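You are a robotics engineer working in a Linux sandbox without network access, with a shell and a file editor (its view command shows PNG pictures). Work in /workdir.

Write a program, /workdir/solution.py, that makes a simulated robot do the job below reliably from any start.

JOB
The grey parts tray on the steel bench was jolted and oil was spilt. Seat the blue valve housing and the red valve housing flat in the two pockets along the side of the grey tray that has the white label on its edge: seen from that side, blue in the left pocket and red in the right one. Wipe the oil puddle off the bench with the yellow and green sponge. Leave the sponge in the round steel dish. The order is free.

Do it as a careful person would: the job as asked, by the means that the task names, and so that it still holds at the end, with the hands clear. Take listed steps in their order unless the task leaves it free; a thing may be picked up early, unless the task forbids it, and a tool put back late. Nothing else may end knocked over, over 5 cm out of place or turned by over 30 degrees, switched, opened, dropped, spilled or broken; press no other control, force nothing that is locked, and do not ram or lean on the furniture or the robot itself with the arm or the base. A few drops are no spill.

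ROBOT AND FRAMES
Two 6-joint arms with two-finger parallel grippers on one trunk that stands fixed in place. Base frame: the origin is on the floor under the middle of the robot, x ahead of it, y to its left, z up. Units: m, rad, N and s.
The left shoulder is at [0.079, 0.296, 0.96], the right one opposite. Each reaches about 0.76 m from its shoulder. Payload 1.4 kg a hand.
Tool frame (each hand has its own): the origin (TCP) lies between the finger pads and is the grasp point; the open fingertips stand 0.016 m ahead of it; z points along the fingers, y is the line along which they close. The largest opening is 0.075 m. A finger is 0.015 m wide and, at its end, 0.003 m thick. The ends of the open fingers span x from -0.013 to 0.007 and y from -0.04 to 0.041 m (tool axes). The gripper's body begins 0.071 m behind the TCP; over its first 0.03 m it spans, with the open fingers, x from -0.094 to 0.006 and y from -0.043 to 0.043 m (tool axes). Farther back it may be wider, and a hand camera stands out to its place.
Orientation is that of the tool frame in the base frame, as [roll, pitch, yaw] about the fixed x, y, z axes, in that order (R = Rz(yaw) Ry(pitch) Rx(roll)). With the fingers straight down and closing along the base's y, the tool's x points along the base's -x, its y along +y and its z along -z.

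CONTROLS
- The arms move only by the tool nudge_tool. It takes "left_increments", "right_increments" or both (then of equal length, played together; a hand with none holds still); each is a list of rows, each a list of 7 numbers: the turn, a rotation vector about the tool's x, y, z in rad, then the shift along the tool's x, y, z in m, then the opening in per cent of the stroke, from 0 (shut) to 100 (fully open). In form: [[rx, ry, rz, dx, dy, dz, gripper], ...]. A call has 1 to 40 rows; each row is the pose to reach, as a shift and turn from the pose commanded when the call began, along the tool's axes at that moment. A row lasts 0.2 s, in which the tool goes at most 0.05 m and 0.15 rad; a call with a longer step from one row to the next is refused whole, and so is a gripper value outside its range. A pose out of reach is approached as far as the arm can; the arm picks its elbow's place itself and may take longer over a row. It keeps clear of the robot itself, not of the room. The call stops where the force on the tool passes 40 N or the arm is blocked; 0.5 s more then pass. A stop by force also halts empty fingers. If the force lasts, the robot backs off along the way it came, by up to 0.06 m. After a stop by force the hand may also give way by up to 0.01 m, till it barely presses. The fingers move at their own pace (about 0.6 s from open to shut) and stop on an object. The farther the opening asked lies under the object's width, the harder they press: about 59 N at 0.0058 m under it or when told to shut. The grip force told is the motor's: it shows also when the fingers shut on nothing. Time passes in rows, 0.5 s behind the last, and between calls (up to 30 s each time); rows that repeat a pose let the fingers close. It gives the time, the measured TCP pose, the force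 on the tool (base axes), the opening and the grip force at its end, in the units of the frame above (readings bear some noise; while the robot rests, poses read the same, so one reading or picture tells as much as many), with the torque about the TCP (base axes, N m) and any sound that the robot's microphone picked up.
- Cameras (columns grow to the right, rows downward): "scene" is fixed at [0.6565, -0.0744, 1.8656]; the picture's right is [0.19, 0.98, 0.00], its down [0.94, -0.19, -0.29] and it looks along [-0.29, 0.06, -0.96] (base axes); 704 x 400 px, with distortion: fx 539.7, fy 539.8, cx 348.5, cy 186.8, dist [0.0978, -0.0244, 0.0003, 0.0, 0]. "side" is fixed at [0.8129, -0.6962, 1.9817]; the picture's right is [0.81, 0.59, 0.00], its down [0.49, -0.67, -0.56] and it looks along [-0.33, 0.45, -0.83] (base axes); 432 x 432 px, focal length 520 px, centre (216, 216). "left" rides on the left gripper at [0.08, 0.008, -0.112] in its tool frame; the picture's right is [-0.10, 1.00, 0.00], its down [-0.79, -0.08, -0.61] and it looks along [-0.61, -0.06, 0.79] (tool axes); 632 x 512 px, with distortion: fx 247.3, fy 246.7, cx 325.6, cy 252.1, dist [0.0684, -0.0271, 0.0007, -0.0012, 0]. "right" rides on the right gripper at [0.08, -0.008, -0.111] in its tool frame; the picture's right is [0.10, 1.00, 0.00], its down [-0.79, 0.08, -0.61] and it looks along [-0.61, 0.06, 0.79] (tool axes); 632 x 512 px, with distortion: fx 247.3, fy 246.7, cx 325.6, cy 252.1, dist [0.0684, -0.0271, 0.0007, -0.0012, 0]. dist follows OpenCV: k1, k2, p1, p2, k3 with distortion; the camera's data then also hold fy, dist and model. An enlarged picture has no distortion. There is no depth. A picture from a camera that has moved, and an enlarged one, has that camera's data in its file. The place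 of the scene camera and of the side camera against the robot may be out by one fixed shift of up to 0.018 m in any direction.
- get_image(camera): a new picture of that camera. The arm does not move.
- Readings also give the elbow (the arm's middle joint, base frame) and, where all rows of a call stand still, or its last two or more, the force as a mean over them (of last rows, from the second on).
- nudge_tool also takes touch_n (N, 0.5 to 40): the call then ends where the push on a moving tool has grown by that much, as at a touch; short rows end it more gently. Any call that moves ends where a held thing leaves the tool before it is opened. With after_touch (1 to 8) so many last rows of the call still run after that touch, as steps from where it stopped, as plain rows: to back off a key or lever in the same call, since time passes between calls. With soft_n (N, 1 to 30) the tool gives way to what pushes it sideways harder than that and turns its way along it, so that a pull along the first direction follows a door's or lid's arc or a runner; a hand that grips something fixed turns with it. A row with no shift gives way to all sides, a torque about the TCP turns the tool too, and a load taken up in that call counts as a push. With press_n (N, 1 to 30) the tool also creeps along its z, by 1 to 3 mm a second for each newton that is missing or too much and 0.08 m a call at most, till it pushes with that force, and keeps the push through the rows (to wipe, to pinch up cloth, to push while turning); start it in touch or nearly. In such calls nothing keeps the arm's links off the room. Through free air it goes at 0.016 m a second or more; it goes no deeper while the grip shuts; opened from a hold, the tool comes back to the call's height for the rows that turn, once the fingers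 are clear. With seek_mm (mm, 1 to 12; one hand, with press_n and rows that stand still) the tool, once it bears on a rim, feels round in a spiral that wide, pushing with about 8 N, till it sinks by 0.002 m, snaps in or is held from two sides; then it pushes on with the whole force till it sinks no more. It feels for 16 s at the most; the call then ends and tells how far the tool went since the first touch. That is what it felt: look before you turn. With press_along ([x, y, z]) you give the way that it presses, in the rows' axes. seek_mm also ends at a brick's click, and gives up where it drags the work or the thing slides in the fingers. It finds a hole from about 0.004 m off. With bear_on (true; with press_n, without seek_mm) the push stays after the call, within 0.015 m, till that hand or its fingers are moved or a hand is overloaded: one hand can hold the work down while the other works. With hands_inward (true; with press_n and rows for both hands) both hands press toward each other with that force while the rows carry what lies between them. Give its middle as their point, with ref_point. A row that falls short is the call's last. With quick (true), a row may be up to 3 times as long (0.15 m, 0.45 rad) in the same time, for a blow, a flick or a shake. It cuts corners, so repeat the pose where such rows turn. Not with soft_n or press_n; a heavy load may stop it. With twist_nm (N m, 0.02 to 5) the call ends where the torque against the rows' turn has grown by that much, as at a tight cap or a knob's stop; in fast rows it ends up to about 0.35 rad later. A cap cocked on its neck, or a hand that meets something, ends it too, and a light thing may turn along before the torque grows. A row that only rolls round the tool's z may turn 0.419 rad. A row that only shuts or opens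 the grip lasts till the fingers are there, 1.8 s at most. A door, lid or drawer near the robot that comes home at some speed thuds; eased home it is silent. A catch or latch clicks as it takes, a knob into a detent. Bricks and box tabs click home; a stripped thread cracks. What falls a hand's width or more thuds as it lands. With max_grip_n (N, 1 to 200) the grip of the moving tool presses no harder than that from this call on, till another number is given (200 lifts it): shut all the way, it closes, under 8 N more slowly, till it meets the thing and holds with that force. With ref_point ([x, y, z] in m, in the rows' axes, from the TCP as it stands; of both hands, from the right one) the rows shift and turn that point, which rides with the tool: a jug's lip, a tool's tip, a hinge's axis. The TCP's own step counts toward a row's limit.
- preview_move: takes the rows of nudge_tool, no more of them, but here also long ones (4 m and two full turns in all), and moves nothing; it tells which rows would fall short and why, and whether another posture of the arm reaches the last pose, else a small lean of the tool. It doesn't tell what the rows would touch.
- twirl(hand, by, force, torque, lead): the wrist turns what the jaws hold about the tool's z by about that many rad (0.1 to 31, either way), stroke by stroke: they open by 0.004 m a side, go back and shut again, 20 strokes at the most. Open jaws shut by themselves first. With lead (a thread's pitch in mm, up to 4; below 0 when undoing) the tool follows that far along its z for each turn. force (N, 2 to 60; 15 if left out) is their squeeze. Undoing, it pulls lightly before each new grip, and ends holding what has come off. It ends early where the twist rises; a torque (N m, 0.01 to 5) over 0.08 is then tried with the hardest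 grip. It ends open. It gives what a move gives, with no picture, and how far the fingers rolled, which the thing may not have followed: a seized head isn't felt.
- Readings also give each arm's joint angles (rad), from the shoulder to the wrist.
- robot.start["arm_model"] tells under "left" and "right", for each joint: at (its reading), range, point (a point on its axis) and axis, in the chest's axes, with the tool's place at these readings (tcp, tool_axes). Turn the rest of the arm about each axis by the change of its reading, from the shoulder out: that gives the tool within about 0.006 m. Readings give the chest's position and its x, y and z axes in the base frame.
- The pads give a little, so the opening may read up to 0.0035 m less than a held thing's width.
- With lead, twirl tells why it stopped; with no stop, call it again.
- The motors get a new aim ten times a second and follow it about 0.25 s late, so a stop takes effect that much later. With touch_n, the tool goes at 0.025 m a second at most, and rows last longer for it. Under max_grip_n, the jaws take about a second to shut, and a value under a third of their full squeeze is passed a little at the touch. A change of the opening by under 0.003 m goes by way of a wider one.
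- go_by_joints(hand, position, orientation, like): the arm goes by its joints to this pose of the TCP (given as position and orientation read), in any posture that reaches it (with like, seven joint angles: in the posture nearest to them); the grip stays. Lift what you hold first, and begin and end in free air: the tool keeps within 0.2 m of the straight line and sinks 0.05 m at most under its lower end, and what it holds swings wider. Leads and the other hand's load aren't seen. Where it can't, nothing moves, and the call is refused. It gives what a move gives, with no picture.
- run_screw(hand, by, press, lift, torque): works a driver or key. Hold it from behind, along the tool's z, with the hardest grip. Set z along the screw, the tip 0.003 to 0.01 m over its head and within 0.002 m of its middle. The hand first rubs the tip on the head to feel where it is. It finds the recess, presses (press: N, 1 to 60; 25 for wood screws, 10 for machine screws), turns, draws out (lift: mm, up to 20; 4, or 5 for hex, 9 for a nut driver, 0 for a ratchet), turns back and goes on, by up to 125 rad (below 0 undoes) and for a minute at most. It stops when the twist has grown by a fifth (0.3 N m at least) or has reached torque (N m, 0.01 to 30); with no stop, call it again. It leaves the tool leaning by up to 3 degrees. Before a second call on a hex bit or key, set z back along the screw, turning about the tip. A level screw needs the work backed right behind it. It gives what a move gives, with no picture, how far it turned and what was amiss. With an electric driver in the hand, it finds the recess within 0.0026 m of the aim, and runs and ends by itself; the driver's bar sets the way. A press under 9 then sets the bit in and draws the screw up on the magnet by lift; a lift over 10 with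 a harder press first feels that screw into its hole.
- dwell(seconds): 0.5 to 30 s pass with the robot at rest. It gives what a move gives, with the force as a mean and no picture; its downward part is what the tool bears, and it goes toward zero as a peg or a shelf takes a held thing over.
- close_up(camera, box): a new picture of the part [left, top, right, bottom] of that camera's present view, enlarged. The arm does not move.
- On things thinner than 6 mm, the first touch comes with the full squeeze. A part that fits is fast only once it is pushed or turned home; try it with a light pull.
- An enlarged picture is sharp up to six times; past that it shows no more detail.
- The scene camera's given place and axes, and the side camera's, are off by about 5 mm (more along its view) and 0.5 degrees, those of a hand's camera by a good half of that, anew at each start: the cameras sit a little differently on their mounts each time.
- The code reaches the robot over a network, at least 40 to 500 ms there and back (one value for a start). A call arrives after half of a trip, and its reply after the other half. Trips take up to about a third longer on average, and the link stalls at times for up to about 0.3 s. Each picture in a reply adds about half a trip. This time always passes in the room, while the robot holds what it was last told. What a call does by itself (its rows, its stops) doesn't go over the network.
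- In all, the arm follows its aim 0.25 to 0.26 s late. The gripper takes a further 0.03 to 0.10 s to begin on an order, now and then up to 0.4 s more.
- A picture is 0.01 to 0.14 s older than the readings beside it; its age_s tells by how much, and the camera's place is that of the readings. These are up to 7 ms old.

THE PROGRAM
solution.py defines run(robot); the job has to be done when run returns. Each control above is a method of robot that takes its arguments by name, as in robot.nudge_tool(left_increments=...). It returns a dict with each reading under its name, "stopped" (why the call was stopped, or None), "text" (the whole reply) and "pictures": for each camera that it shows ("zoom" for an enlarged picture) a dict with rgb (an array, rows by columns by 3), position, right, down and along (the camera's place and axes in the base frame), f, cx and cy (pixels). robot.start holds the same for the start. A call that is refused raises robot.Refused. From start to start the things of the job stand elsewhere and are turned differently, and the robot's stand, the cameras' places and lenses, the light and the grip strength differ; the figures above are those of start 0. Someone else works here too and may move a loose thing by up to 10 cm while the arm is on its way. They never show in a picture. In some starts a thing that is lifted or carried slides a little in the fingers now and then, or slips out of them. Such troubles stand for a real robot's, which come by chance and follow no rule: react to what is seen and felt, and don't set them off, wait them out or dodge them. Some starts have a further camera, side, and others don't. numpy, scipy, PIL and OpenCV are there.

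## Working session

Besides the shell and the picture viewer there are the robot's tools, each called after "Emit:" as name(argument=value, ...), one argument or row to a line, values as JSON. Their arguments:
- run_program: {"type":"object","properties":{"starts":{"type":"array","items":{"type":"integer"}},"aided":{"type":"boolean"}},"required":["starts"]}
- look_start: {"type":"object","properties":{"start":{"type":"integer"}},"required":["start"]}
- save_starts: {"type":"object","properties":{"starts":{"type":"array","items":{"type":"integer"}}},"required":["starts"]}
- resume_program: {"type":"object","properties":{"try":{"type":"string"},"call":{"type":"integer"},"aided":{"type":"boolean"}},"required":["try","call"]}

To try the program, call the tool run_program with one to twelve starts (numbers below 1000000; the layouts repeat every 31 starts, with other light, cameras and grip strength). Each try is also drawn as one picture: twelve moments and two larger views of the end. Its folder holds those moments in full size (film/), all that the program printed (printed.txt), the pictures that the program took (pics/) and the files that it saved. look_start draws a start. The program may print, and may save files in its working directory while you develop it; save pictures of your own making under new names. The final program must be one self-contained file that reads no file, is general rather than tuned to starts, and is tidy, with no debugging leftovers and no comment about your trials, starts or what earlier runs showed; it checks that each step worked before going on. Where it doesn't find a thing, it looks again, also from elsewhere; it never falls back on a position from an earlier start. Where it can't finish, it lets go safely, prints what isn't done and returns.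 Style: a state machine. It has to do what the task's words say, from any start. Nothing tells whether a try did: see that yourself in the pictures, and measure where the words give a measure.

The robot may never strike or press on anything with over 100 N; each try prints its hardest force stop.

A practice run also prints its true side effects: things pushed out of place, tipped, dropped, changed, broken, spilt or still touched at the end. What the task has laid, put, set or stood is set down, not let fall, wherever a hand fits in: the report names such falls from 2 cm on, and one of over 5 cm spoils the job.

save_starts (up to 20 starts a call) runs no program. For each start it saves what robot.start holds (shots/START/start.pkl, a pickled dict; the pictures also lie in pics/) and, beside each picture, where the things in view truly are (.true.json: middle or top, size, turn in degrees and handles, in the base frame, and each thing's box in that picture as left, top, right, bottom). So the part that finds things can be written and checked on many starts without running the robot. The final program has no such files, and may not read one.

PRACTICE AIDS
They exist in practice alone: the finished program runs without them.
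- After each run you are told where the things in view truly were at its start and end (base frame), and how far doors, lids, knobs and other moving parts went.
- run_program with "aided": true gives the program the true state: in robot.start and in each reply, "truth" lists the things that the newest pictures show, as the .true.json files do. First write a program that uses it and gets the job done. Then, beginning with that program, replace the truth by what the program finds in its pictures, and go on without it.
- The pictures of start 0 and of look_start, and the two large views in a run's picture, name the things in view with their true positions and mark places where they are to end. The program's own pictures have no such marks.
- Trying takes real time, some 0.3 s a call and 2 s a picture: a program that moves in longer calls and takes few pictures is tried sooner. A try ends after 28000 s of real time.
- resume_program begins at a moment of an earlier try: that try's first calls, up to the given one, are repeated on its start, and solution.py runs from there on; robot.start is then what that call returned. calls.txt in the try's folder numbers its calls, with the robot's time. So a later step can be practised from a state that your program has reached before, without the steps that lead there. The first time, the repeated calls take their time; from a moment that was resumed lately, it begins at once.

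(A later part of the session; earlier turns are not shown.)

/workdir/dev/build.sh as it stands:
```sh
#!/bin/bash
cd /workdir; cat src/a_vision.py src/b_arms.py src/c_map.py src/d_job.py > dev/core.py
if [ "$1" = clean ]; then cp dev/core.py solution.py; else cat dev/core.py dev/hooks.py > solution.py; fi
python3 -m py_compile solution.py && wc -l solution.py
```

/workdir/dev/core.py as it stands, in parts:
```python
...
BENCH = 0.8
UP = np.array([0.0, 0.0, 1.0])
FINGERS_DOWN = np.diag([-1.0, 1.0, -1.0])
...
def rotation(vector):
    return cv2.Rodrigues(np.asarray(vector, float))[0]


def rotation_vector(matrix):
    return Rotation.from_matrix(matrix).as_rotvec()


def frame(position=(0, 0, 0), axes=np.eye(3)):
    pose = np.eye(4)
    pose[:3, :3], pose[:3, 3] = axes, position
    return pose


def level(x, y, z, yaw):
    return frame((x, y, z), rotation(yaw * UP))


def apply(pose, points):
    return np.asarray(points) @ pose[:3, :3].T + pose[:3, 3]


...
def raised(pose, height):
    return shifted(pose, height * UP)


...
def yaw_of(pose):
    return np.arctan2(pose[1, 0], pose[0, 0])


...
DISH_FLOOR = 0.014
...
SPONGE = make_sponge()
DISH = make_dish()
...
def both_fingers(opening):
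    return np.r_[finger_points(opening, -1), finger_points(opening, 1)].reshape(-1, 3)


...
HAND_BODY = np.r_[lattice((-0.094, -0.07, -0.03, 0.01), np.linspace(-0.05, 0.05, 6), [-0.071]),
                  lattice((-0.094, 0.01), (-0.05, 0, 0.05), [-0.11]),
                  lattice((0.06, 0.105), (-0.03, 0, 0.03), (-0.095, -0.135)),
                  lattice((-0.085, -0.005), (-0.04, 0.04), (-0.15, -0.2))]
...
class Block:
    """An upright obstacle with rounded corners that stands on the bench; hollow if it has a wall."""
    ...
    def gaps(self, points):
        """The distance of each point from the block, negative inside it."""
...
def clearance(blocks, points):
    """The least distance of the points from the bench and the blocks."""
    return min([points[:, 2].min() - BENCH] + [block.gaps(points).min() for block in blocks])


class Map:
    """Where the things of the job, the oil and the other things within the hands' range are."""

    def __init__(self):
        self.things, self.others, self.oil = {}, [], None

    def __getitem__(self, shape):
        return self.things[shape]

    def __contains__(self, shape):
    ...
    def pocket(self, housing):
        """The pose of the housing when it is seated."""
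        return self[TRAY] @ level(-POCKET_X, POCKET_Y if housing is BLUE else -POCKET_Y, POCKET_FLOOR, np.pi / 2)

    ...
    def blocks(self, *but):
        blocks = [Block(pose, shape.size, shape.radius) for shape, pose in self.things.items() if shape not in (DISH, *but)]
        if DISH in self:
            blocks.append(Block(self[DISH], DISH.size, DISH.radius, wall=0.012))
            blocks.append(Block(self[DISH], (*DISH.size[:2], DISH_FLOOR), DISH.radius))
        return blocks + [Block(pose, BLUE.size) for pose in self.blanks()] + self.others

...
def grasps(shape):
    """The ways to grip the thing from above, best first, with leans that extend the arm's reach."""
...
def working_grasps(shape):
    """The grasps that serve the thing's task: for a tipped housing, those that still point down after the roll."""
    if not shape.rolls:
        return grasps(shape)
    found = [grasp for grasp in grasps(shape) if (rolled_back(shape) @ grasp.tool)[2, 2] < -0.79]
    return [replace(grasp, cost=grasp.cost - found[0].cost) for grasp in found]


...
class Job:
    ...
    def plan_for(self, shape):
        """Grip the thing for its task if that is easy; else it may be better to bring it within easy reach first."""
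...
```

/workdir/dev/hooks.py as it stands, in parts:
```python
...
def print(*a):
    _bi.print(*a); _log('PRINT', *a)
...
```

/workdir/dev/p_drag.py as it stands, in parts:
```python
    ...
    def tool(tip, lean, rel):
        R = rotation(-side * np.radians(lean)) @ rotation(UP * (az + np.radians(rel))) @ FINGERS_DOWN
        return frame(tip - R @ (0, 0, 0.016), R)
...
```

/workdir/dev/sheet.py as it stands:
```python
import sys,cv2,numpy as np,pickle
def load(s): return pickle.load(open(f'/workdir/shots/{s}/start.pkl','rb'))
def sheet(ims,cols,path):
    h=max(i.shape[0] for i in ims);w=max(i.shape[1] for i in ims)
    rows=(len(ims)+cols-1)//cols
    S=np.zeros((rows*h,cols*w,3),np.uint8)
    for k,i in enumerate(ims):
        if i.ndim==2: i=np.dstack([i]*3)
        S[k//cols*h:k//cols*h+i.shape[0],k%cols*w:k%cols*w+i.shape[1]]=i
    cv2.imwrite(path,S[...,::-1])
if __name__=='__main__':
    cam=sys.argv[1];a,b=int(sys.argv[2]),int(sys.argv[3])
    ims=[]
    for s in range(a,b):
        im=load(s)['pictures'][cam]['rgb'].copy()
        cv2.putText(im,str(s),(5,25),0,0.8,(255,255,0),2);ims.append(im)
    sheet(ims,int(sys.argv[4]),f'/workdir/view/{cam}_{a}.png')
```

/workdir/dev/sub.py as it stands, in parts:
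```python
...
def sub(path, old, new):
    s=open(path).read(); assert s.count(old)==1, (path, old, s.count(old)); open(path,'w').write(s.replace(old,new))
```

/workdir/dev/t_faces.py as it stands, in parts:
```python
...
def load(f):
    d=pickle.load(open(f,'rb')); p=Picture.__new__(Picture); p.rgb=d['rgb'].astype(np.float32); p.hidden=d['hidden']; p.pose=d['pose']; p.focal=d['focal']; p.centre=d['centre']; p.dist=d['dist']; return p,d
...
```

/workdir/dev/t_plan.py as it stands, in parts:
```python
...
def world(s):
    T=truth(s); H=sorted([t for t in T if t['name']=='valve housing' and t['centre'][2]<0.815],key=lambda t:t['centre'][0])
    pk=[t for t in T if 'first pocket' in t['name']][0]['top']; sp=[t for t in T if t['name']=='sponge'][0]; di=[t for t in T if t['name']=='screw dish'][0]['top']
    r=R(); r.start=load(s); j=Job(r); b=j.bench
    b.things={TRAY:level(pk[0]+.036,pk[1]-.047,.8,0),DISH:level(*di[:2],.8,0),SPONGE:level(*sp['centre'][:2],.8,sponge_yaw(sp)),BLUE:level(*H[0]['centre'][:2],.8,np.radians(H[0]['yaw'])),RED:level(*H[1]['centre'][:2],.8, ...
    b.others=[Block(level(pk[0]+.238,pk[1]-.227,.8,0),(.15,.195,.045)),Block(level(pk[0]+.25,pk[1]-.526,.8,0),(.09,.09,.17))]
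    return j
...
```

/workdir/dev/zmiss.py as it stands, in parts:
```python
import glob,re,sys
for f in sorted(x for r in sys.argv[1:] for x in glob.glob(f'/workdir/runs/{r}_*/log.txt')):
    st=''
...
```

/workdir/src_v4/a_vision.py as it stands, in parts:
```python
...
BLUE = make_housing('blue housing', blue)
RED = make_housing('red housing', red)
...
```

```bash
cd /workdir && cat dev/oil_clean.py dev/ends.py; python3 dev/oil_clean.py $(ls runs | grep ^035_); python3 dev/ends.py $(ls runs | grep ^035_)
```

```text
# before / after (scene overview, enhanced) / after (hand close-up) for runs of the clean build
import sys,glob,json; sys.path[:0]=['/workdir/dev']
from oil_pics import *
cols=[]
for run in sys.argv[1:]:
    R=f'/workdir/runs/{run}/pics/'; P=sorted(glob.glob(R+'*.png'))
    S=[f for f in P if f.endswith('_scene.png') and '/000_' not in f]
    first=Picture(load_pic(S[0])); eye=first.eye
    Z=[(f,json.load(open(f[:-4]+'.json'))) for f in P if f.endswith('_zoom.png')]
    found=oil_patches(first,*WORK_AREA,0.0008)
    if not found:
        for f,j in Z:
            if norm(np.array(j['position'])-eye)<0.01 and not found: found=oil_patches(Picture(load_pic(f)),*WORK_AREA,0.0008)
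    c=found[0].mean(0)[:2]
    # hand close-up aimed at the oil: last hand zoom whose picture's middle hits the bench near the oil
    H=[]
    for f,j in Z:
        if norm(np.array(j['position'])-eye)>0.3 and j['position'][2]<1.3:
            p=Picture(load_pic(f)); px=p.pixels(np.r_[c,BENCH]); h,w=p.hidden.shape
            if 0.25*w<px[0]<0.75*w and 0.2*h<px[1]<0.8*h and j['position'][2]>0.96: H.append(f)
    ims=[]
    for f,g in ((S[0],1),(S[-1],5),((H or S)[-1],2)):
        p=Picture(load_pic(f)); v,seen,_=p.top_view(c-(0.085,0.11),c+(0.085,0.11),BENCH,0.001); m=np.median(v[seen],axis=0)
        im=np.clip(150+(v-m)*g,0,255).astype(np.uint8); im[~seen]=0; im=im[:168,:218].copy()
        cv2.putText(im,f.split('/')[-1][:-4],(3,162),0,.4,(0,0,255),1); ims.append(im)
    col=np.vstack(ims).copy(); cv2.putText(col,run.split('start')[1],(3,16),0,.55,(255,0,0),2); cols.append(col)
while len(cols)>6 and len(cols)%6: cols.append(0*cols[0])
cv2.imwrite('/workdir/view/oil2.png',np.vstack([np.hstack(cols[i:i+6]) for i in range(0,len(cols),6)])[...,::-1])
import glob,sys
sys.path[:0]=['/workdir/dev']
from oil_pics import *
ims=[]
for run in sys.argv[1:]:
    f=sorted(glob.glob(f'/workdir/runs/{run}/pics/*_scene.png'))[-1]
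    p=Picture(load_pic(f)); v,seen,_=p.top_view((0.3,-0.6),(0.66,0.47),BENCH,0.0025)
    im=np.clip(v,0,255).astype(np.uint8)[::-1,::-1].copy(); cv2.putText(im,run.split('start')[1],(3,14),0,.5,(255,0,0),2); ims.append(im)
while len(ims)%3: ims.append(0*ims[0])
cv2.imwrite('/workdir/view/ends.png',np.vstack([np.hstack(ims[i:i+3]) for i in range(0,len(ims),3)])[...,::-1])
```

View /workdir/view/oil2.png

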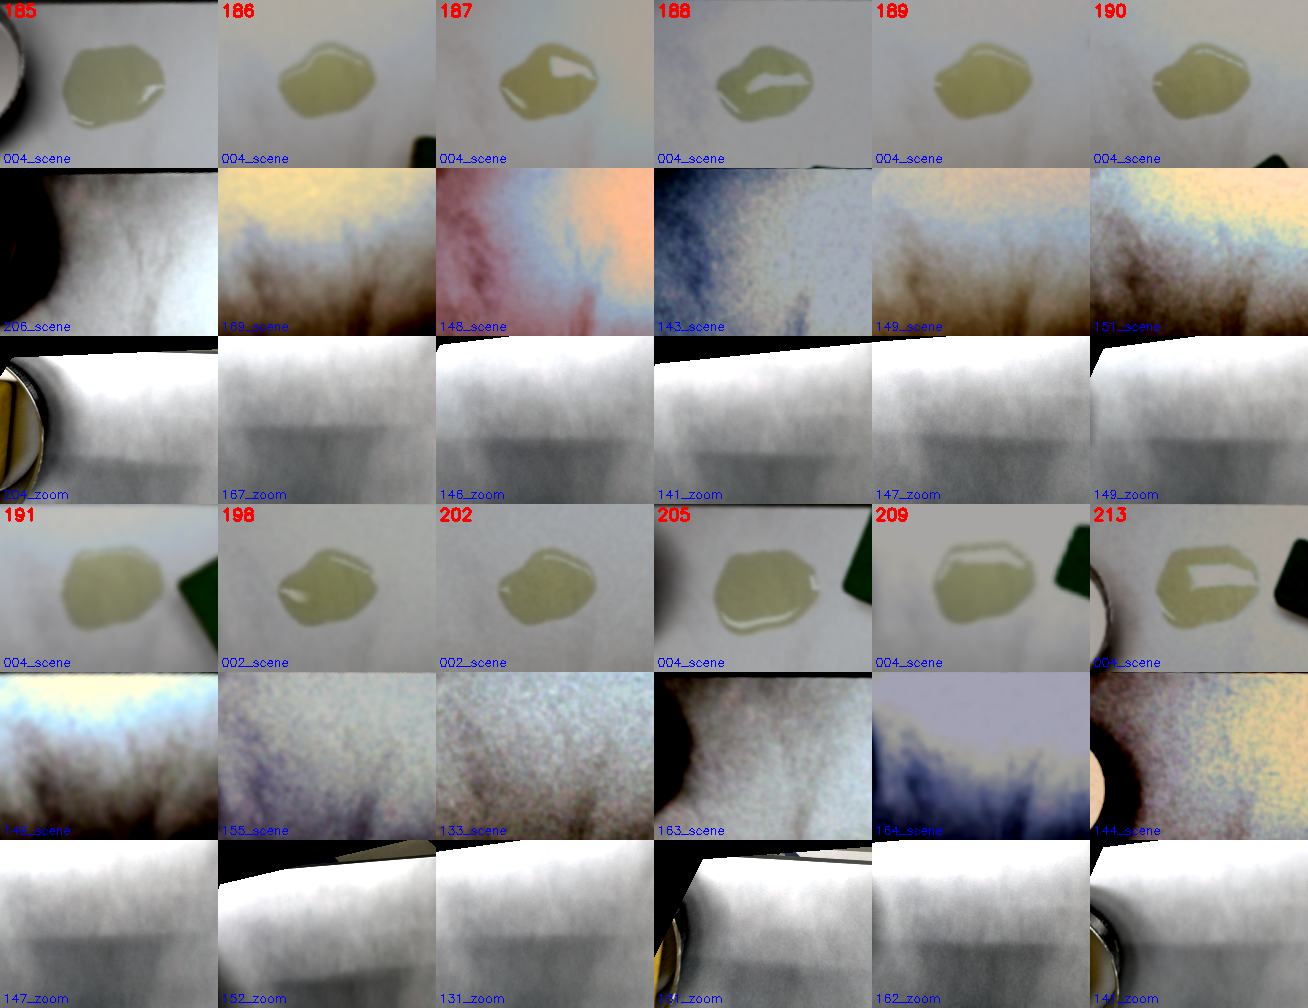

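View /workdir/view/ends.png

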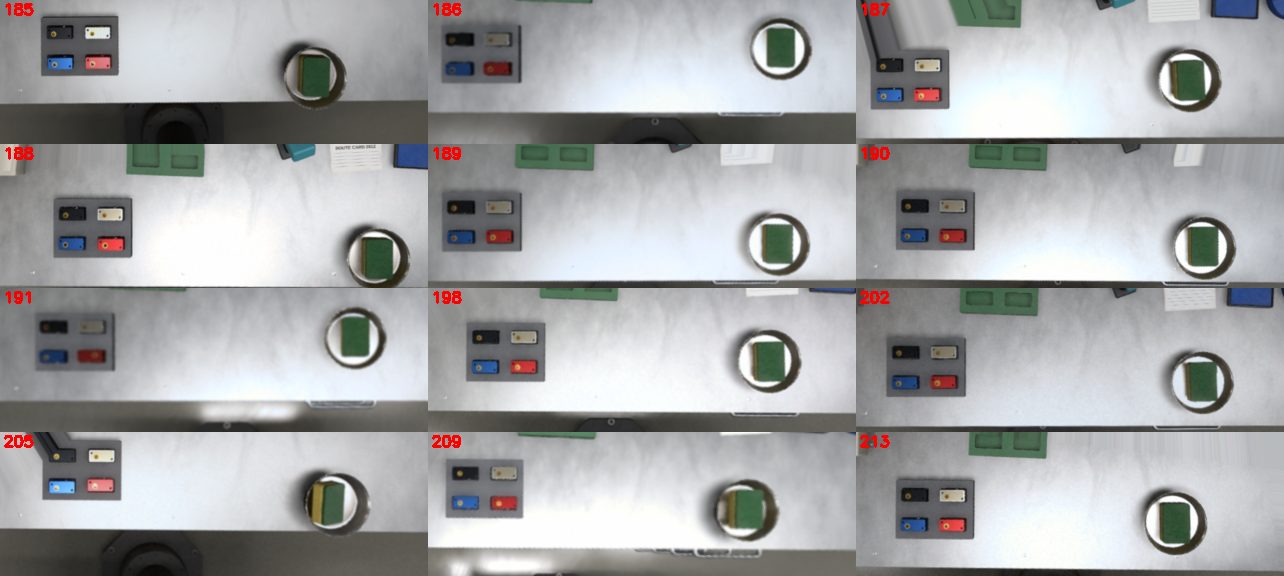

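```bash
cd /workdir && cat > dev/t_open.py <<'E'
import sys; sys.path[:0]=['/workdir/dev']
from core import *
b=Map(); b.things[DISH]=level(0,0,BENCH,0); blocks=b.blocks()
pose=raised(b[DISH],DISH_FLOOR)
print('pitch roll  cost  gap shut / open(75) / open(72)  body')
for g in grasps(SPONGE):
    t=pose@g.tool
    if abs(yaw_of(t))<2: continue
    lean=np.degrees(rotation_vector(t[:3,:3]@FINGERS_DOWN)).round()
    if lean[0]<0 or lean[1]%8: continue
    print(lean[1],lean[0],round(g.cost,1),[round(1000*clearance(blocks,apply(t,both_fingers(o))),1) for o in (0.032,0.064,0.075)], 'floor',[round(1000*(apply(t,both_fingers(o))[:,2].min()-BENCH-DISH_FLOOR),1) for o in (0.032,0.075)],'wall',round(1000*blocks[0].gaps(apply(t,both_fingers(0.075))).min(),1), round(1000*clearance(blocks,apply(t,HAND_BODY)),1))
E
python3 dev/t_open.py; cat dev/t_205.py; sed -n 120,140p runs/035_start205/calls.txt | cut -c1-220
```

```text
pitch roll  cost  gap shut / open(75) / open(72)  body
0.0 0.0 0.0 [np.float64(10.5), np.float64(10.5), np.float64(10.5)] floor [np.float64(10.5), np.float64(10.5)] wall 16.4 69.5
-8.0 0.0 4.6 [np.float64(10.5), np.float64(10.5), np.float64(10.5)] floor [np.float64(10.5), np.float64(10.5)] wall 18.1 68.0
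8.0 0.0 4.6 [np.float64(10.5), np.float64(10.5), np.float64(10.5)] floor [np.float64(10.5), np.float64(10.5)] wall 13.4 59.2
0.0 4.0 10.0 [np.float64(10.5), np.float64(9.4), np.float64(9.0)] floor [np.float64(10.5), np.float64(9.0)] wall 14.3 67.1
-16.0 0.0 10.6 [np.float64(10.5), np.float64(10.5), np.float64(10.5)] floor [np.float64(10.5), np.float64(10.5)] wall 17.5 64.0
16.0 0.0 10.6 [np.float64(10.5), np.float64(10.5), np.float64(9.6)] floor [np.float64(10.5), np.float64(10.5)] wall 9.6 48.8
-8.0 4.0 14.6 [np.float64(10.5), np.float64(9.4), np.float64(9.0)] floor [np.float64(10.5), np.float64(9.0)] wall 16.9 65.2
8.0 4.0 14.6 [np.float64(10.5), np.float64(9.4), np.float64(9.0)] floor [np.float64(10.5), np.float64(9.0)] wall 11.7 59.0
-24.0 0.0 17.8 [np.float64(10.5), np.float64(10.5), np.float64(10.5)] floor [np.float64(10.5), np.float64(10.5)] wall 16.0 58.7
24.0 0.0 17.8 [np.float64(10.5), np.float64(6.6), np.float64(3.9)] floor [np.float64(10.5), np.float64(10.5)] wall 3.9 39.3
0.0 8.0 20.0 [np.float64(10.5), np.float64(8.3), np.float64(7.5)] floor [np.float64(10.5), np.float64(7.5)] wall 12.3 64.2
-16.0 4.0 20.6 [np.float64(10.5), np.float64(9.4), np.float64(9.0)] floor [np.float64(10.5), np.float64(9.0)] wall 15.8 61.5
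16.0 4.0 20.6 [np.float64(10.5), np.float64(9.4), np.float64(7.2)] floor [np.float64(10.5), np.float64(9.0)] wall 7.2 49.3
-8.0 8.0 24.6 [np.float64(10.5), np.float64(8.3), np.float64(7.5)] floor [np.float64(10.5), np.float64(7.5)] wall 15.0 62.3
8.0 8.0 24.6 [np.float64(10.5), np.float64(8.3), np.float64(7.5)] floor [np.float64(10.5), np.float64(7.5)] wall 10.0 58.0
-32.0 0.0 26.2 [np.float64(10.5), np.float64(10.5), np.float64(10.5)] floor [np.float64(10.5), np.float64(10.5)] wall 14.6 52.0
32.0 0.0 26.2 [np.float64(3.7), np.float64(0.0), np.float64(0.0)] floor [np.float64(10.5), np.float64(10.5)] wall 0.0 32.2
-24.0 4.0 27.8 [np.float64(10.5), np.float64(9.4), np.float64(9.0)] floor [np.float64(10.5), np.float64(9.0)] wall 14.6 56.4
24.0 4.0 27.8 [np.float64(10.5), np.float64(4.7), np.float64(1.9)] floor [np.float64(10.5), np.float64(9.0)] wall 1.9 39.8
-16.0 8.0 30.6 [np.float64(10.5), np.float64(8.3), np.float64(7.5)] floor [np.float64(10.5), np.float64(7.5)] wall 14.3 58.7
16.0 8.0 30.6 [np.float64(10.5), np.float64(8.1), np.float64(4.9)] floor [np.float64(10.5), np.float64(7.5)] wall 4.9 49.0
-32.0 4.0 36.2 [np.float64(10.5), np.float64(9.4), np.float64(9.1)] floor [np.float64(10.5), np.float64(9.1)] wall 12.6 49.7
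32.0 4.0 36.2 [np.float64(2.6), np.float64(-1.8), np.float64(-2.2)] floor [np.float64(10.5), np.float64(9.1)] wall -2.2 32.6
-24.0 8.0 37.8 [np.float64(10.5), np.float64(8.3), np.float64(7.6)] floor [np.float64(10.5), np.float64(7.6)] wall 12.9 53.6
24.0 8.0 37.8 [np.float64(9.2), np.float64(2.6), np.float64(1.1)] floor [np.float64(10.5), np.float64(7.6)] wall 1.1 40.0
-32.0 8.0 46.2 [np.float64(10.5), np.float64(8.4), np.float64(7.7)] floor [np.float64(10.5), np.float64(7.7)] wall 10.5 47.1
32.0 8.0 46.2 [np.float64(1.3), np.float64(-2.8), np.float64(-4.5)] floor [np.float64(10.5), np.float64(7.7)] wall -4.5 32.9
import sys,glob; sys.path[:0]=['/workdir/dev']
from oil_pics import *
np.set_printoptions(precision=1,suppress=True)
def rd(p,o): return frame(p,Rotation.from_euler('xyz',o).as_matrix())
A=rd([0.4875,-0.3307,0.8394],[2.971,0.422,3.086]); pa=Picture(load_pic('/workdir/runs/036_start205/pics/157_right.png')); mount=inv(A)@pa.pose
dish=level(0.487,-0.319,BENCH,0); ims=[]
for f,op in (('035_start205/pics/148_right',.034),('036_start205/pics/157_right',.034),('039_start205/pics/159_right',.074),('037_start205/pics/160_right',.074),('038_start205/pics/161_right',.074)):
    p=Picture(load_pic(f'/workdir/runs/{f}.png')); tool=p.pose@inv(mount)
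    for side in (-1,1):
        fg=finger_points(op,side)
        for part in (fg[:5],fg[4:]): p.hide(apply(tool,part.reshape(-1,3)))
    p.hide(apply(tool,lattice((-0.094,0.008),(-0.055,0.055),(-0.071,-0.13))))
    p.hidden[green_or_yellow(*p.rgb.transpose(2,0,1))>0.9]=1
    g=leaned([dish],0.08,tool[:3,3],(-1,0,1)); fits=match(p,DISH,g,dish[:2,3]-0.04,dish[:2,3]+0.04,FROM_HAND)
    for fit in fits[:3]:
        T=inv(fit.pose)@tool
        print(f[-9:],f's{fit.support:.2f}','tilt',round(np.degrees(tilt_of(fit.pose)),1),'read',(tool[:3,3]-dish[:3,3])*1000,'in dish',T[:3,3]*1000,'lowest tip over floor',round((apply(T,both_fingers(op))[:,2].min()-DISH_FLOOR)*1000,1),'z axis',np.degrees(T[:2,2]))
    im=np.clip(p.rgb,0,255).astype(np.uint8).copy()
    for u in p.pixels(DISH.visible_edges(fits[0].pose,p.eye)[0]): cv2.circle(im,tuple(np.round(u).astype(int).tolist()),1,(255,0,255),-1)
    ims.append(im[40:340,150:520])
ims.append(0*ims[0]); cv2.imwrite('/workdir/view/t205.png',np.vstack([np.hstack(ims[:3]),np.hstack(ims[3:])])[...,::-1])
120 171.1 s nudge_tool
121 172.5 s nudge_tool
122 175.7 s nudge_tool
123 175.8 s close_up
124 176.8 s nudge_tool
125 176.9 s get_image
126 178.6 s nudge_tool
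127 179.5 s nudge_tool
128 181.1 s nudge_tool
129 182.1 s nudge_tool
130 183.0 s nudge_tool
131 183.8 s nudge_tool
132 185.0 s nudge_tool
133 186.2 s nudge_tool
134 188.3 s nudge_tool
135 189.6 s nudge_tool
136 191.5 s nudge_tool
137 191.6 s close_up
138 195.4 s nudge_tool
139 195.5 s get_image
140 196.7 s close_up
```

```bash
cd /workdir && for f in runs/0[2-3]*/log.txt; do awk -v f=$f '/plan .* sponge/{p=$0} /STATE (WIPE|STOW)/{if(p!=""){print f, p; p=""}}' $f; done | sed -e 's/\[.*\] *plan//' -e 's#runs/##' -e 's#/log.txt##' | cut -c1-170 | tail -70
```

```text
021_start111  right sponge  (475.4,-45.5,800.0) yaw4.9 tilt0.0 tool (471.8,-45.8,826.6) yaw-175.1 tilt12.0 open 0.075 base 7.4 7.6   0.3s
021_start115  right sponge  (471.4,-86.5,800.0) yaw141.0 tilt0.0 tool (469.9,-85.3,826.5) yaw141.0 tilt0.0 open 0.075 base 0.0 1.1   0.1s
021_start121  right sponge  (460.0,-64.9,800.0) yaw122.5 tilt0.0 tool (458.9,-63.2,826.5) yaw122.5 tilt0.0 open 0.075 base 0.0 1.1   0.1s
021_start122  right sponge  (401.6,-25.6,800.0) yaw50.1 tilt0.0 tool (400.3,-27.1,826.5) yaw-129.9 tilt0.0 open 0.075 base 0.0 0.1   0.1s
021_start98  right sponge  (475.5,-16.3,800.0) yaw32.3 tilt0.0 tool (472.5,-18.2,826.6) yaw-147.7 tilt12.0 open 0.075 base 7.4 7.5   0.3s
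023_start124  right sponge  (542.6,-89.4,800.0) yaw-179.2 tilt0.0 tool (538.0,-89.5,826.2) yaw-179.2 tilt20.0 open 0.075 base 14.0 15.1   0.4s
023_start125  right sponge  (453.6,-62.8,800.0) yaw101.7 tilt0.0 tool (453.2,-60.9,826.5) yaw101.7 tilt0.0 open 0.075 base 0.0 1.1   0.1s
023_start126  right sponge  (513.2,-86.6,800.0) yaw81.4 tilt0.0 tool (512.5,-90.7,826.4) yaw-98.6 tilt16.0 open 0.075 base 10.6 10.7   0.3s
023_start127  right sponge  (358.6,57.6,800.0) yaw43.3 tilt0.0 tool (356.3,55.5,826.6) yaw-136.7 tilt8.0 open 0.075 base 4.6 4.8   0.1s
023_start128  right sponge  (522.0,-74.9,800.0) yaw35.5 tilt0.0 tool (518.7,-77.3,826.4) yaw-144.5 tilt16.0 open 0.075 base 10.6 13.0   0.2s
023_start129  right sponge  (466.4,-32.4,800.0) yaw32.3 tilt0.0 tool (463.4,-34.4,826.6) yaw-147.7 tilt12.0 open 0.075 base 7.4 7.5   0.2s
023_start130  right sponge  (399.6,96.4,800.0) yaw83.0 tilt0.0 tool (399.1,91.8,826.2) yaw-97.0 tilt20.0 open 0.075 base 14.0 14.2   0.2s
023_start131  right sponge  (350.6,-5.1,800.0) yaw46.1 tilt0.0 tool (349.2,-6.6,826.5) yaw-133.9 tilt0.0 open 0.075 base 0.0 0.1   0.0s
026_start132  right sponge  (440.7,32.1,800.0) yaw154.5 tilt0.0 tool (442.0,31.5,826.5) yaw-25.5 tilt4.0 open 0.075 base 2.2 10.8   0.8s
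026_start133  right sponge  (495.4,-68.1,800.0) yaw56.2 tilt0.0 tool (493.4,-71.1,826.6) yaw-123.8 tilt12.0 open 0.075 base 7.4 7.6   0.1s
026_start134  right sponge  (370.7,-17.0,800.0) yaw3.6 tilt0.0 tool (368.7,-17.1,826.5) yaw-176.4 tilt0.0 open 0.075 base 0.0 0.3   0.1s
026_start135  right sponge  (487.8,-66.2,800.0) yaw125.4 tilt0.0 tool (488.5,-68.1,827.7) yaw-54.6 tilt4.0 open 0.075 base 10.0 15.3   0.2s
026_start136  right sponge  (511.6,-102.6,800.0) yaw100.7 tilt0.0 tool (511.3,-100.6,826.5) yaw100.7 tilt0.0 open 0.075 base 0.0 1.2   0.1s
026_start137  right sponge  (483.7,60.2,800.0) yaw55.5 tilt0.0 tool (481.1,56.4,826.2) yaw-124.5 tilt20.0 open 0.075 base 14.0 17.4   0.4s
026_start138  right sponge  (473.0,-71.2,800.0) yaw85.3 tilt0.0 tool (472.8,-74.3,826.6) yaw-94.7 tilt8.0 open 0.075 base 4.6 4.7   0.1s
026_start139  right sponge  (380.0,-73.0,800.0) yaw158.5 tilt0.0 tool (378.1,-72.2,826.5) yaw158.5 tilt0.0 open 0.075 base 0.0 1.3   0.1s
026_start140  right sponge  (569.5,-72.1,800.0) yaw-1.2 tilt0.0 tool (564.4,-72.0,825.9) yaw178.8 tilt24.0 open 0.075 base 17.8 17.8   0.3s
026_start141  right sponge  (430.1,-12.3,800.0) yaw82.8 tilt0.0 tool (429.7,-15.4,826.6) yaw-97.2 tilt8.0 open 0.075 base 4.6 5.8   0.1s
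026_start142  right sponge  (460.7,-46.6,800.0) yaw6.3 tilt0.0 tool (457.6,-47.0,826.6) yaw-173.7 tilt8.0 open 0.075 base 4.6 4.9   0.1s
026_start143  right sponge  (462.1,12.8,800.0) yaw155.7 tilt0.0 tool (458.4,14.5,826.4) yaw155.7 tilt16.0 open 0.075 base 10.6 12.3   0.8s
027_start144  right sponge  (501.9,-64.0,800.0) yaw51.1 tilt0.0 tool (499.3,-67.2,826.4) yaw-128.9 tilt16.0 open 0.075 base 10.6 11.0   0.2s
027_start145  right sponge  (577.7,-121.6,800.0) yaw41.3 tilt0.0 tool (574.2,-124.6,826.2) yaw-138.7 tilt20.0 open 0.075 base 14.0 16.2   0.4s
027_start146  right sponge  (471.7,-106.7,800.0) yaw141.8 tilt0.0 tool (470.1,-105.4,826.5) yaw141.8 tilt0.0 open 0.075 base 0.0 1.1   0.2s
027_start147  right sponge  (433.4,49.3,800.0) yaw68.7 tilt0.0 tool (431.9,45.4,826.4) yaw-111.3 tilt16.0 open 0.075 base 10.6 10.7   0.2s
027_start148  right sponge  (418.5,-4.3,800.0) yaw113.0 tilt0.0 tool (417.7,-2.5,826.5) yaw113.0 tilt0.0 open 0.075 base 0.0 1.0   0.1s
027_start149  right sponge  (520.8,-19.0,800.0) yaw9.1 tilt0.0 tool (515.8,-19.8,825.9) yaw-170.9 tilt24.0 open 0.075 base 17.8 18.1   0.4s
027_start150  right sponge  (511.7,-78.3,800.0) yaw95.4 tilt0.0 tool (511.5,-76.9,826.5) yaw95.4 tilt4.0 open 0.075 base 2.2 8.8   0.6s
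027_start151  right sponge  (388.6,-27.3,800.0) yaw68.1 tilt0.0 tool (387.9,-29.2,826.5) yaw-111.9 tilt0.0 open 0.075 base 0.0 0.1   0.1s
027_start152  right sponge  (458.7,-70.6,800.0) yaw123.2 tilt0.0 tool (457.6,-68.9,826.5) yaw123.2 tilt0.0 open 0.075 base 0.0 1.1   0.1s
027_start153  right sponge  (416.2,-24.6,800.0) yaw51.0 tilt0.0 tool (414.9,-26.2,826.5) yaw-129.0 tilt0.0 open 0.075 base 0.0 0.2   0.0s
027_start154  right sponge  (524.6,-143.6,800.0) yaw84.7 tilt0.0 tool (524.8,-141.6,826.5) yaw84.7 tilt0.0 open 0.075 base 0.0 9.3   0.9s
027_start160  right sponge  (454.4,-13.9,800.0) yaw32.5 tilt0.0 tool (451.3,-15.9,826.6) yaw-147.5 tilt12.0 open 0.075 base 7.4 7.5   0.1s
028_start124  right sponge  (540.6,-90.5,800.0) yaw177.6 tilt0.0 tool (536.0,-90.3,826.2) yaw177.6 tilt20.0 open 0.075 base 14.0 15.1   0.4s
028_start124  right sponge  (525.1,-407.3,818.0) yaw-179.9 tilt6.7 tool (518.4,-407.2,843.9) yaw-179.8 tilt18.7 open 0.075 base 7.4 8.8   0.7s
028_start130  right sponge  (400.2,97.6,800.0) yaw83.0 tilt0.0 tool (399.6,93.0,826.2) yaw-97.0 tilt20.0 open 0.075 base 14.0 14.2   0.2s
028_start130  right sponge  (422.2,-304.8,815.8) yaw-2.2 tilt1.9 tool (419.4,-305.0,842.2) yaw177.8 tilt1.9 open 0.075 base 0.0 0.1   0.1s
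028_start153  right sponge  (415.6,-24.4,800.0) yaw50.7 tilt0.0 tool (414.3,-25.9,826.5) yaw-129.3 tilt0.0 open 0.075 base 0.0 0.1   0.0s
028_start153  right sponge  (463.1,-483.0,820.0) yaw0.3 tilt4.2 tool (459.4,-482.1,846.3) yaw-179.7 tilt4.2 open 0.075 base 0.0 0.1   0.1s
029_start127  right sponge  (357.8,58.9,800.0) yaw43.1 tilt0.0 tool (355.5,56.7,826.6) yaw-136.9 tilt8.0 open 0.075 base 4.6 4.8   0.1s
029_start141  right sponge  (430.4,-11.7,800.0) yaw82.7 tilt0.0 tool (430.0,-14.8,826.6) yaw-97.3 tilt8.0 open 0.075 base 4.6 4.9   0.1s
029_start153  right sponge  (415.7,-23.5,800.0) yaw50.7 tilt0.0 tool (414.4,-25.0,826.5) yaw-129.3 tilt0.0 open 0.075 base 0.0 0.2   0.1s
033_start167  right sponge  (519.6,-104.4,800.0) yaw96.5 tilt0.0 tool (519.4,-102.4,826.5) yaw96.5 tilt0.0 open 0.075 base 0.0 1.2   0.3s
```

```bash
cd /workdir && cat dev/t_plan3.py | head -60; ls shots | wc -l; ls shots | sort -n | tr '\n' ' '
```

```text
from t_plan import *
P=pickle.load(open('puddles.pkl','rb')); P[17]=P[16]+(0.03,0,0)
for s in range(int(sys.argv[1]),31,2):
    j=world(s); o=[]; j.bench.oil=j.oil_left=P[s]; t=time.time()
    for sh in(BLUE,RED,SPONGE):
        p=j.plan_for(sh); g=p.grasp
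        o.append(f'{sh.name[:1]} '+('NONE' if g is None else f'c{p.cost:3.0f} L{180-np.degrees(tilt_of(g.tool)):2.0f} R{np.degrees(np.arcsin(g.tool[2,1])):3.0f} o{g.opening*1000:.0f}'+' RELAY'*p.relay+p.hand.side[0]+('' if p.pull is None else f' HOOK{norm(p.pull)*1000:.0f}')))
        if sh is not SPONGE: j.bench.things[sh]=j.bench.pocket(sh)
    print(s,' | '.join(o),round(time.time()-t,1),flush=True)
46
0 1 2 3 4 5 6 7 8 9 10 11 12 13 14 15 16 17 18 19 20 21 22 23 24 25 26 27 28 29 30 31 32 33 34 35 36 37 38 39 93 96 98 105 107 108 
```

```bash
cd /workdir && sed -n 138,200p runs/035_start205/calls.txt | tr '\n' ';'; echo; ls runs/035_start205/pics | grep png | tail -50 | tr '\n' ' '; cat dev/t_plan.py | head -50; cat dev/sub.py; cat dev/oil_pics.py | head -20
```

```text
138 195.4 s nudge_tool;139 195.5 s get_image;140 196.7 s close_up;141 196.9 s close_up;142 197.2 s close_up;143 197.8 s close_up;144 198.1 s close_up;145 198.4 s close_up;146 198.7 s close_up;147 199.1 s close_up;148 199.5 s close_up;149 199.9 s close_up;150 200.2 s close_up;151 200.5 s close_up;152 200.8 s close_up;153 201.3 s close_up;154 201.7 s close_up;155 202.1 s close_up;156 202.4 s close_up;157 202.7 s close_up;158 203.1 s close_up;159 203.4 s close_up;160 203.7 s close_up;161 204.2 s close_up;162 204.5 s close_up;163 204.8 s close_up;164 205.1 s close_up;165 205.5 s close_up;166 206.0 s close_up;167 206.2 s close_up;168 209.1 s nudge_tool;169 209.4 s get_image;170 211.3 s nudge_tool;171 211.4 s get_image;172 211.9 s close_up;173 212.2 s close_up;174 212.5 s close_up;175 215.0 s nudge_tool;176 215.2 s get_image;177 217.1 s nudge_tool;178 217.2 s get_image;179 221.0 s nudge_tool;180 223.7 s nudge_tool;181 223.8 s get_image;182 224.2 s close_up;183 224.7 s close_up;184 225.0 s close_up;185 225.4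 s close_up;186 227.2 s nudge_tool;187 227.4 s get_image;188 227.8 s close_up;189 228.1 s close_up;190 228.5 s close_up;191 230.9 s nudge_tool;192 231.1 s get_image;193 231.5 s close_up;194 231.8 s close_up;195 232.1 s close_up;196 232.4 s close_up;197 234.3 s nudge_tool;198 234.4 s get_image;199 238.2 s nudge_tool;
164_zoom.png 165_zoom.png 166_zoom.png 167_zoom.png 168_zoom.png 169_zoom.png 170_zoom.png 171_zoom.png 172_zoom.png 173_zoom.png 174_zoom.png 175_zoom.png 176_zoom.png 177_zoom.png 178_zoom.png 179_zoom.png 180_zoom.png 181_zoom.png 182_zoom.png 183_zoom.png 184_zoom.png 185_zoom.png 186_zoom.png 187_zoom.png 188_zoom.png 189_zoom.png 190_zoom.png 192_zoom.png 194_left.png 196_left.png 197_zoom.png 198_zoom.png 199_zoom.png 201_left.png 204_left.png 207_right.png 208_zoom.png 209_zoom.png 210_zoom.png 211_zoom.png 213_right.png 214_zoom.png 215_zoom.png 216_zoom.png 219_right.png 220_zoom.png 221_zoom.png 222_zoom.png 223_zoom.png 225_right.png import sys,time,pickle; sys.path[:0]=['/workdir/dev','/workdir/src']
from core import *
from sheet import load; from truth import truth; from kin import sponge_yaw
class R: pass
def world(s):
    T=truth(s); H=sorted([t for t in T if t['name']=='valve housing' and t['centre'][2]<0.815],key=lambda t:t['centre'][0])
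    pk=[t for t in T if 'first pocket' in t['name']][0]['top']; sp=[t for t in T if t['name']=='sponge'][0]; di=[t for t in T if t['name']=='screw dish'][0]['top']
    r=R(); r.start=load(s); j=Job(r); b=j.bench
    b.things={TRAY:level(pk[0]+.036,pk[1]-.047,.8,0),DISH:level(*di[:2],.8,0),SPONGE:level(*sp['centre'][:2],.8,sponge_yaw(sp)),BLUE:level(*H[0]['centre'][:2],.8,np.radians(H[0]['yaw'])),RED:level(*H[1]['centre'][:2],.8,np.radians(H[1]['yaw']))}
    b.others=[Block(level(pk[0]+.238,pk[1]-.227,.8,0),(.15,.195,.045)),Block(level(pk[0]+.25,pk[1]-.526,.8,0),(.09,.09,.17))]
    return j
if __name__=='__main__':
  for s in range(31):
    j=world(s); o=[]; t=time.time()
    for sh in(BLUE,RED,SPONGE):
        h=j.owner(BASES[sh])
        g,c=j.plan(h,sh,False)
        o.append(f'{sh.name[:4]} '+('NONE' if g is None else f'c{c:5.1f} base{g.cost:5.1f} lean{180-np.degrees(tilt_of(g.tool)):3.0f} roll{np.degrees(np.arcsin(g.tool[2,1])):3.0f} o{g.opening*1000:.0f}'))
    print(s,' | '.join(o),round(time.time()-t,1),flush=True)
A,B,C,D=('/workdir/src/'+n for n in ('a_vision.py','b_arms.py','c_map.py','d_job.py'))
def sub(path, old, new):
    s=open(path).read(); assert s.count(old)==1, (path, old, s.count(old)); open(path,'w').write(s.replace(old,new))
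# index of the oil close-ups of the dev runs: (run, kind, png)
import sys,glob,json,re; sys.path[:0]=['/workdir/dev']
from core import *
from PIL import Image
def load_pic(png):
    j=json.load(open(png[:-4]+'.json')); j['rgb']=np.array(Image.open(png).convert('RGB')); return j
def oil_pics(run):
    R=f'/workdir/runs/{run}/'; calls=[int(l.split()[0]) for l in open(R+'calls.txt') if 'get_image' in l or 'close_up' in l]
    P=[f for f in sorted(glob.glob(R+'pics/*.png')) if '/000_' not in f]; assert len(P)==len(calls),(run,len(P),len(calls))
    m=dict(zip(calls,P)); L=open(R+'log.txt').read().split('\n')
    box=[l for l in L if '   oil ' in l][0]; v=[float(x) for x in re.findall(r'-?\d+\.\d*',box.split('oil')[1])]
    return np.array(v).reshape(2,2),[(l.split('oilnear')[1].split()[0],m[int(l[1:4])]) for l in L if 'oilnear' in l], P[0]
if __name__=='__main__':
    rows=[]
    for run in sys.argv[1:]:
        box,pics,_=oil_pics(run); c=box.mean(0); ims=[]
        for kind,f in pics:
            if kind!='scene': continue
            p=Picture(load_pic(f)); v,seen,_=p.top_view(c-(0.07,0.085),c+(0.07,0.085),BENCH,0.0007); m=np.median(v[seen],axis=0)
            ims.append(np.clip(128+(v-m)*5,0,255).astype(np.uint8)[:198,:240])
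```

```bash
cd /workdir/dev && cat > t_plan4.py <<'E'
from t_plan import *
P=pickle.load(open('puddles.pkl','rb')); P[17]=P[16]+(0.03,0,0)
for s in range(int(sys.argv[1]),31,2):
    j=world(s); j.bench.oil=j.oil_left=P[s]; t=time.time()
    for sh in (BLUE,RED): j.bench.things[sh]=j.bench.pocket(sh)
    p=j.plan_for(SPONGE); g=p.grasp
    if g is not None:
        R=g.tool[:3,:3]; R=rotation(-np.arctan2(-R[0,1],R[1,1])*UP)@R; lean=np.degrees(rotation_vector(R@FINGERS_DOWN)).round()
    print(s,'NONE' if g is None else f'c{p.cost:3.0f} pitch{lean[1]:3.0f} roll{lean[0]:3.0f}'+' RELAY'*p.relay+p.hand.side[0]+('' if p.pull is None else f' HOOK{norm(p.pull)*1000:.0f}'),flush=True)
E
(python3 t_plan4.py 0 & python3 t_plan4.py 1; wait) | sort -n > /tmp/before.txt
python3 - <<'E'
from sub import *
sub(C,'''class Map:
''','''def dish_blocks(pose):
    """The dish's wall and its floor."""
    return [Block(pose, DISH.size, DISH.radius, wall=0.012), Block(pose, (*DISH.size[:2], DISH_FLOOR), DISH.radius)]


class Map:
''')
sub(C,'''            blocks.append(Block(self[DISH], DISH.size, DISH.radius, wall=0.012))
            blocks.append(Block(self[DISH], (*DISH.size[:2], DISH_FLOOR), DISH.radius))
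''','''            blocks += dish_blocks(self[DISH])
''')
sub(D,'''    """The grasps that serve the thing's task: for a tipped housing, those that still point down after the roll."""
    if not shape.rolls:
''','''    """The grasps that serve the thing's task.

    Those of the sponge leave room to open the fingers in the dish; those of a tipped housing
    still point down after the roll.
    """
    if shape is SPONGE:
        dish, stowed = dish_blocks(frame(BENCH * UP)), frame((BENCH + DISH_FLOOR) * UP)
        return [grasp for grasp in grasps(shape)
                if clearance(dish, apply(stowed @ grasp.tool, both_fingers(grasp.opening))) > 0.008]
    if not shape.rolls:
''')
E
./build.sh; (python3 t_plan4.py 0 & python3 t_plan4.py 1; wait) | sort -n > /tmp/after.txt; paste /tmp/before.txt /tmp/after.txt | column -t -s$'\t'
```

```text
1847 solution.pyTraceback (most recent call last):
  File "/workdir/dev/t_plan4.py", line 4, in <module>
    j=world(s); j.bench.oil=j.oil_left=P[s]; t=time.time()
  File "/workdir/dev/t_plan.py", line 8, in world
    r=R(); r.start=load(s); j=Job(r); b=j.bench
                              ~~~^^^
  File "/workdir/dev/core.py", line 1319, in __init__
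    self.troubles = Setback, robot.Refused, LookupError, ValueError, cv2.error
                             ^^^^^^^^^^^^^
AttributeError: 'R' object has no attribute 'Refused'
Traceback (most recent call last):
  File "/workdir/dev/t_plan4.py", line 4, in <module>
    j=world(s); j.bench.oil=j.oil_left=P[s]; t=time.time()
  File "/workdir/dev/t_plan.py", line 8, in world
    r=R(); r.start=load(s); j=Job(r); b=j.bench
                              ~~~^^^
  File "/workdir/dev/core.py", line 1319, in __init__
    self.troubles = Setback, robot.Refused, LookupError, ValueError, cv2.error
                             ^^^^^^^^^^^^^
AttributeError: 'R' object has no attribute 'Refused'
Traceback (most recent call last):
  File "/workdir/dev/t_plan4.py", line 4, in <module>
    j=world(s); j.bench.oil=j.oil_left=P[s]; t=time.time()
  File "/workdir/dev/t_plan.py", line 8, in world
    r=R(); r.start=load(s); j=Job(r); b=j.bench
                              ~~~^^^
  File "/workdir/dev/core.py", line 1331, in __init__
    self.troubles = Setback, robot.Refused, LookupError, ValueError, cv2.error
                             ^^^^^^^^^^^^^
AttributeError: 'R' object has no attribute 'Refused'
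Traceback (most recent call last):
  File "/workdir/dev/t_plan4.py", line 4, in <module>
    j=world(s); j.bench.oil=j.oil_left=P[s]; t=time.time()
  File "/workdir/dev/t_plan.py", line 8, in world
    r=R(); r.start=load(s); j=Job(r); b=j.bench
                              ~~~^^^
  File "/workdir/dev/core.py", line 1331, in __init__
    self.troubles = Setback, robot.Refused, LookupError, ValueError, cv2.error
                             ^^^^^^^^^^^^^
AttributeError: 'R' object has no attribute 'Refused'
bash: column: command not found
```

```bash
cd /workdir/dev && sed -i 's/^class R: pass/class R: Refused=RuntimeError/' t_plan.py && cat > t_plan4.py <<'E'
from t_plan import *
import core
P=pickle.load(open('puddles.pkl','rb')); P[17]=P[16]+(0.03,0,0)
new=core.working_grasps
def show(p):
    g=p.grasp
    if g is None: return 'NONE'
    R=g.tool[:3,:3]; R=rotation(-np.arctan2(-R[0,1],R[1,1])*UP)@R; lean=np.degrees(rotation_vector(R@FINGERS_DOWN)).round()
    return f'c{p.cost:3.0f} pitch{lean[1]:4.0f} roll{lean[0]:4.0f}'+' RELAY'*p.relay+p.hand.side[0]+('' if p.pull is None else f' HOOK{norm(p.pull)*1000:.0f}')
for s in range(int(sys.argv[1]),31,2):
    j=world(s); j.bench.oil=j.oil_left=P[s]; t=time.time()
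    for sh in (BLUE,RED): j.bench.things[sh]=j.bench.pocket(sh)
    o=[]
    for f in (grasps,new):
        core.working_grasps=f; o.append(show(j.plan_for(SPONGE)))
    print(s,f'{o[0]:40s}',o[1] if o[1]!=o[0] else '=',flush=True)
E
(python3 t_plan4.py 0 & python3 t_plan4.py 1; wait) | sort -n
```

```text
0 c 37 pitch -31 roll  23r HOOK117         =
1 c 28 pitch  -0 roll  30r HOOK107         =
2 c 16 pitch -16 roll   0r                 =
3 c  8 pitch  -8 roll   0r                 =
4 c 17 pitch -16 roll   0r                 =
5 c 10 pitch -12 roll   0r                 =
6 c 19 pitch -20 roll   0r                 =
7 c  3 pitch   0 roll   0r                 =
8 c 20 pitch   4 roll   0r                 =
9 c 36 pitch -23 roll  38r HOOK117         =
10 c  1 pitch   0 roll   0r                 =
11 c 17 pitch   0 roll  -4r                 =
12 c 35 pitch -12 roll  40r HOOK117         =
13 c 22 pitch -24 roll   0r                 =
14 c 34 pitch  -0 roll -45r HOOK117         =
15 c  2 pitch   0 roll   0r                 =
16 c 20 pitch -24 roll   0r                 =
17 c  7 pitch  -4 roll   0r                 =
18 c 30 pitch -21 roll  24r HOOK117         =
19 c 13 pitch -16 roll   0r                 =
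20 c 11 pitch -12 roll   0r                 =
21 c 21 pitch -24 roll   0r                 =
22 c 26 pitch  -0 roll  30r HOOK97          =
23 c 15 pitch -16 roll   0r                 =
24 c 26 pitch   0 roll  20r HOOK87          =
25 c 19 pitch -20 roll   0r                 =
26 c 32 pitch -22 roll  29r HOOK117         =
27 c  5 pitch   0 roll   0r                 =
28 c 26 pitch  -0 roll  25r HOOK67          =
29 c  4 pitch   0 roll   0r                 =
30 c 45 pitch -34 roll -37r HOOK117         =
```

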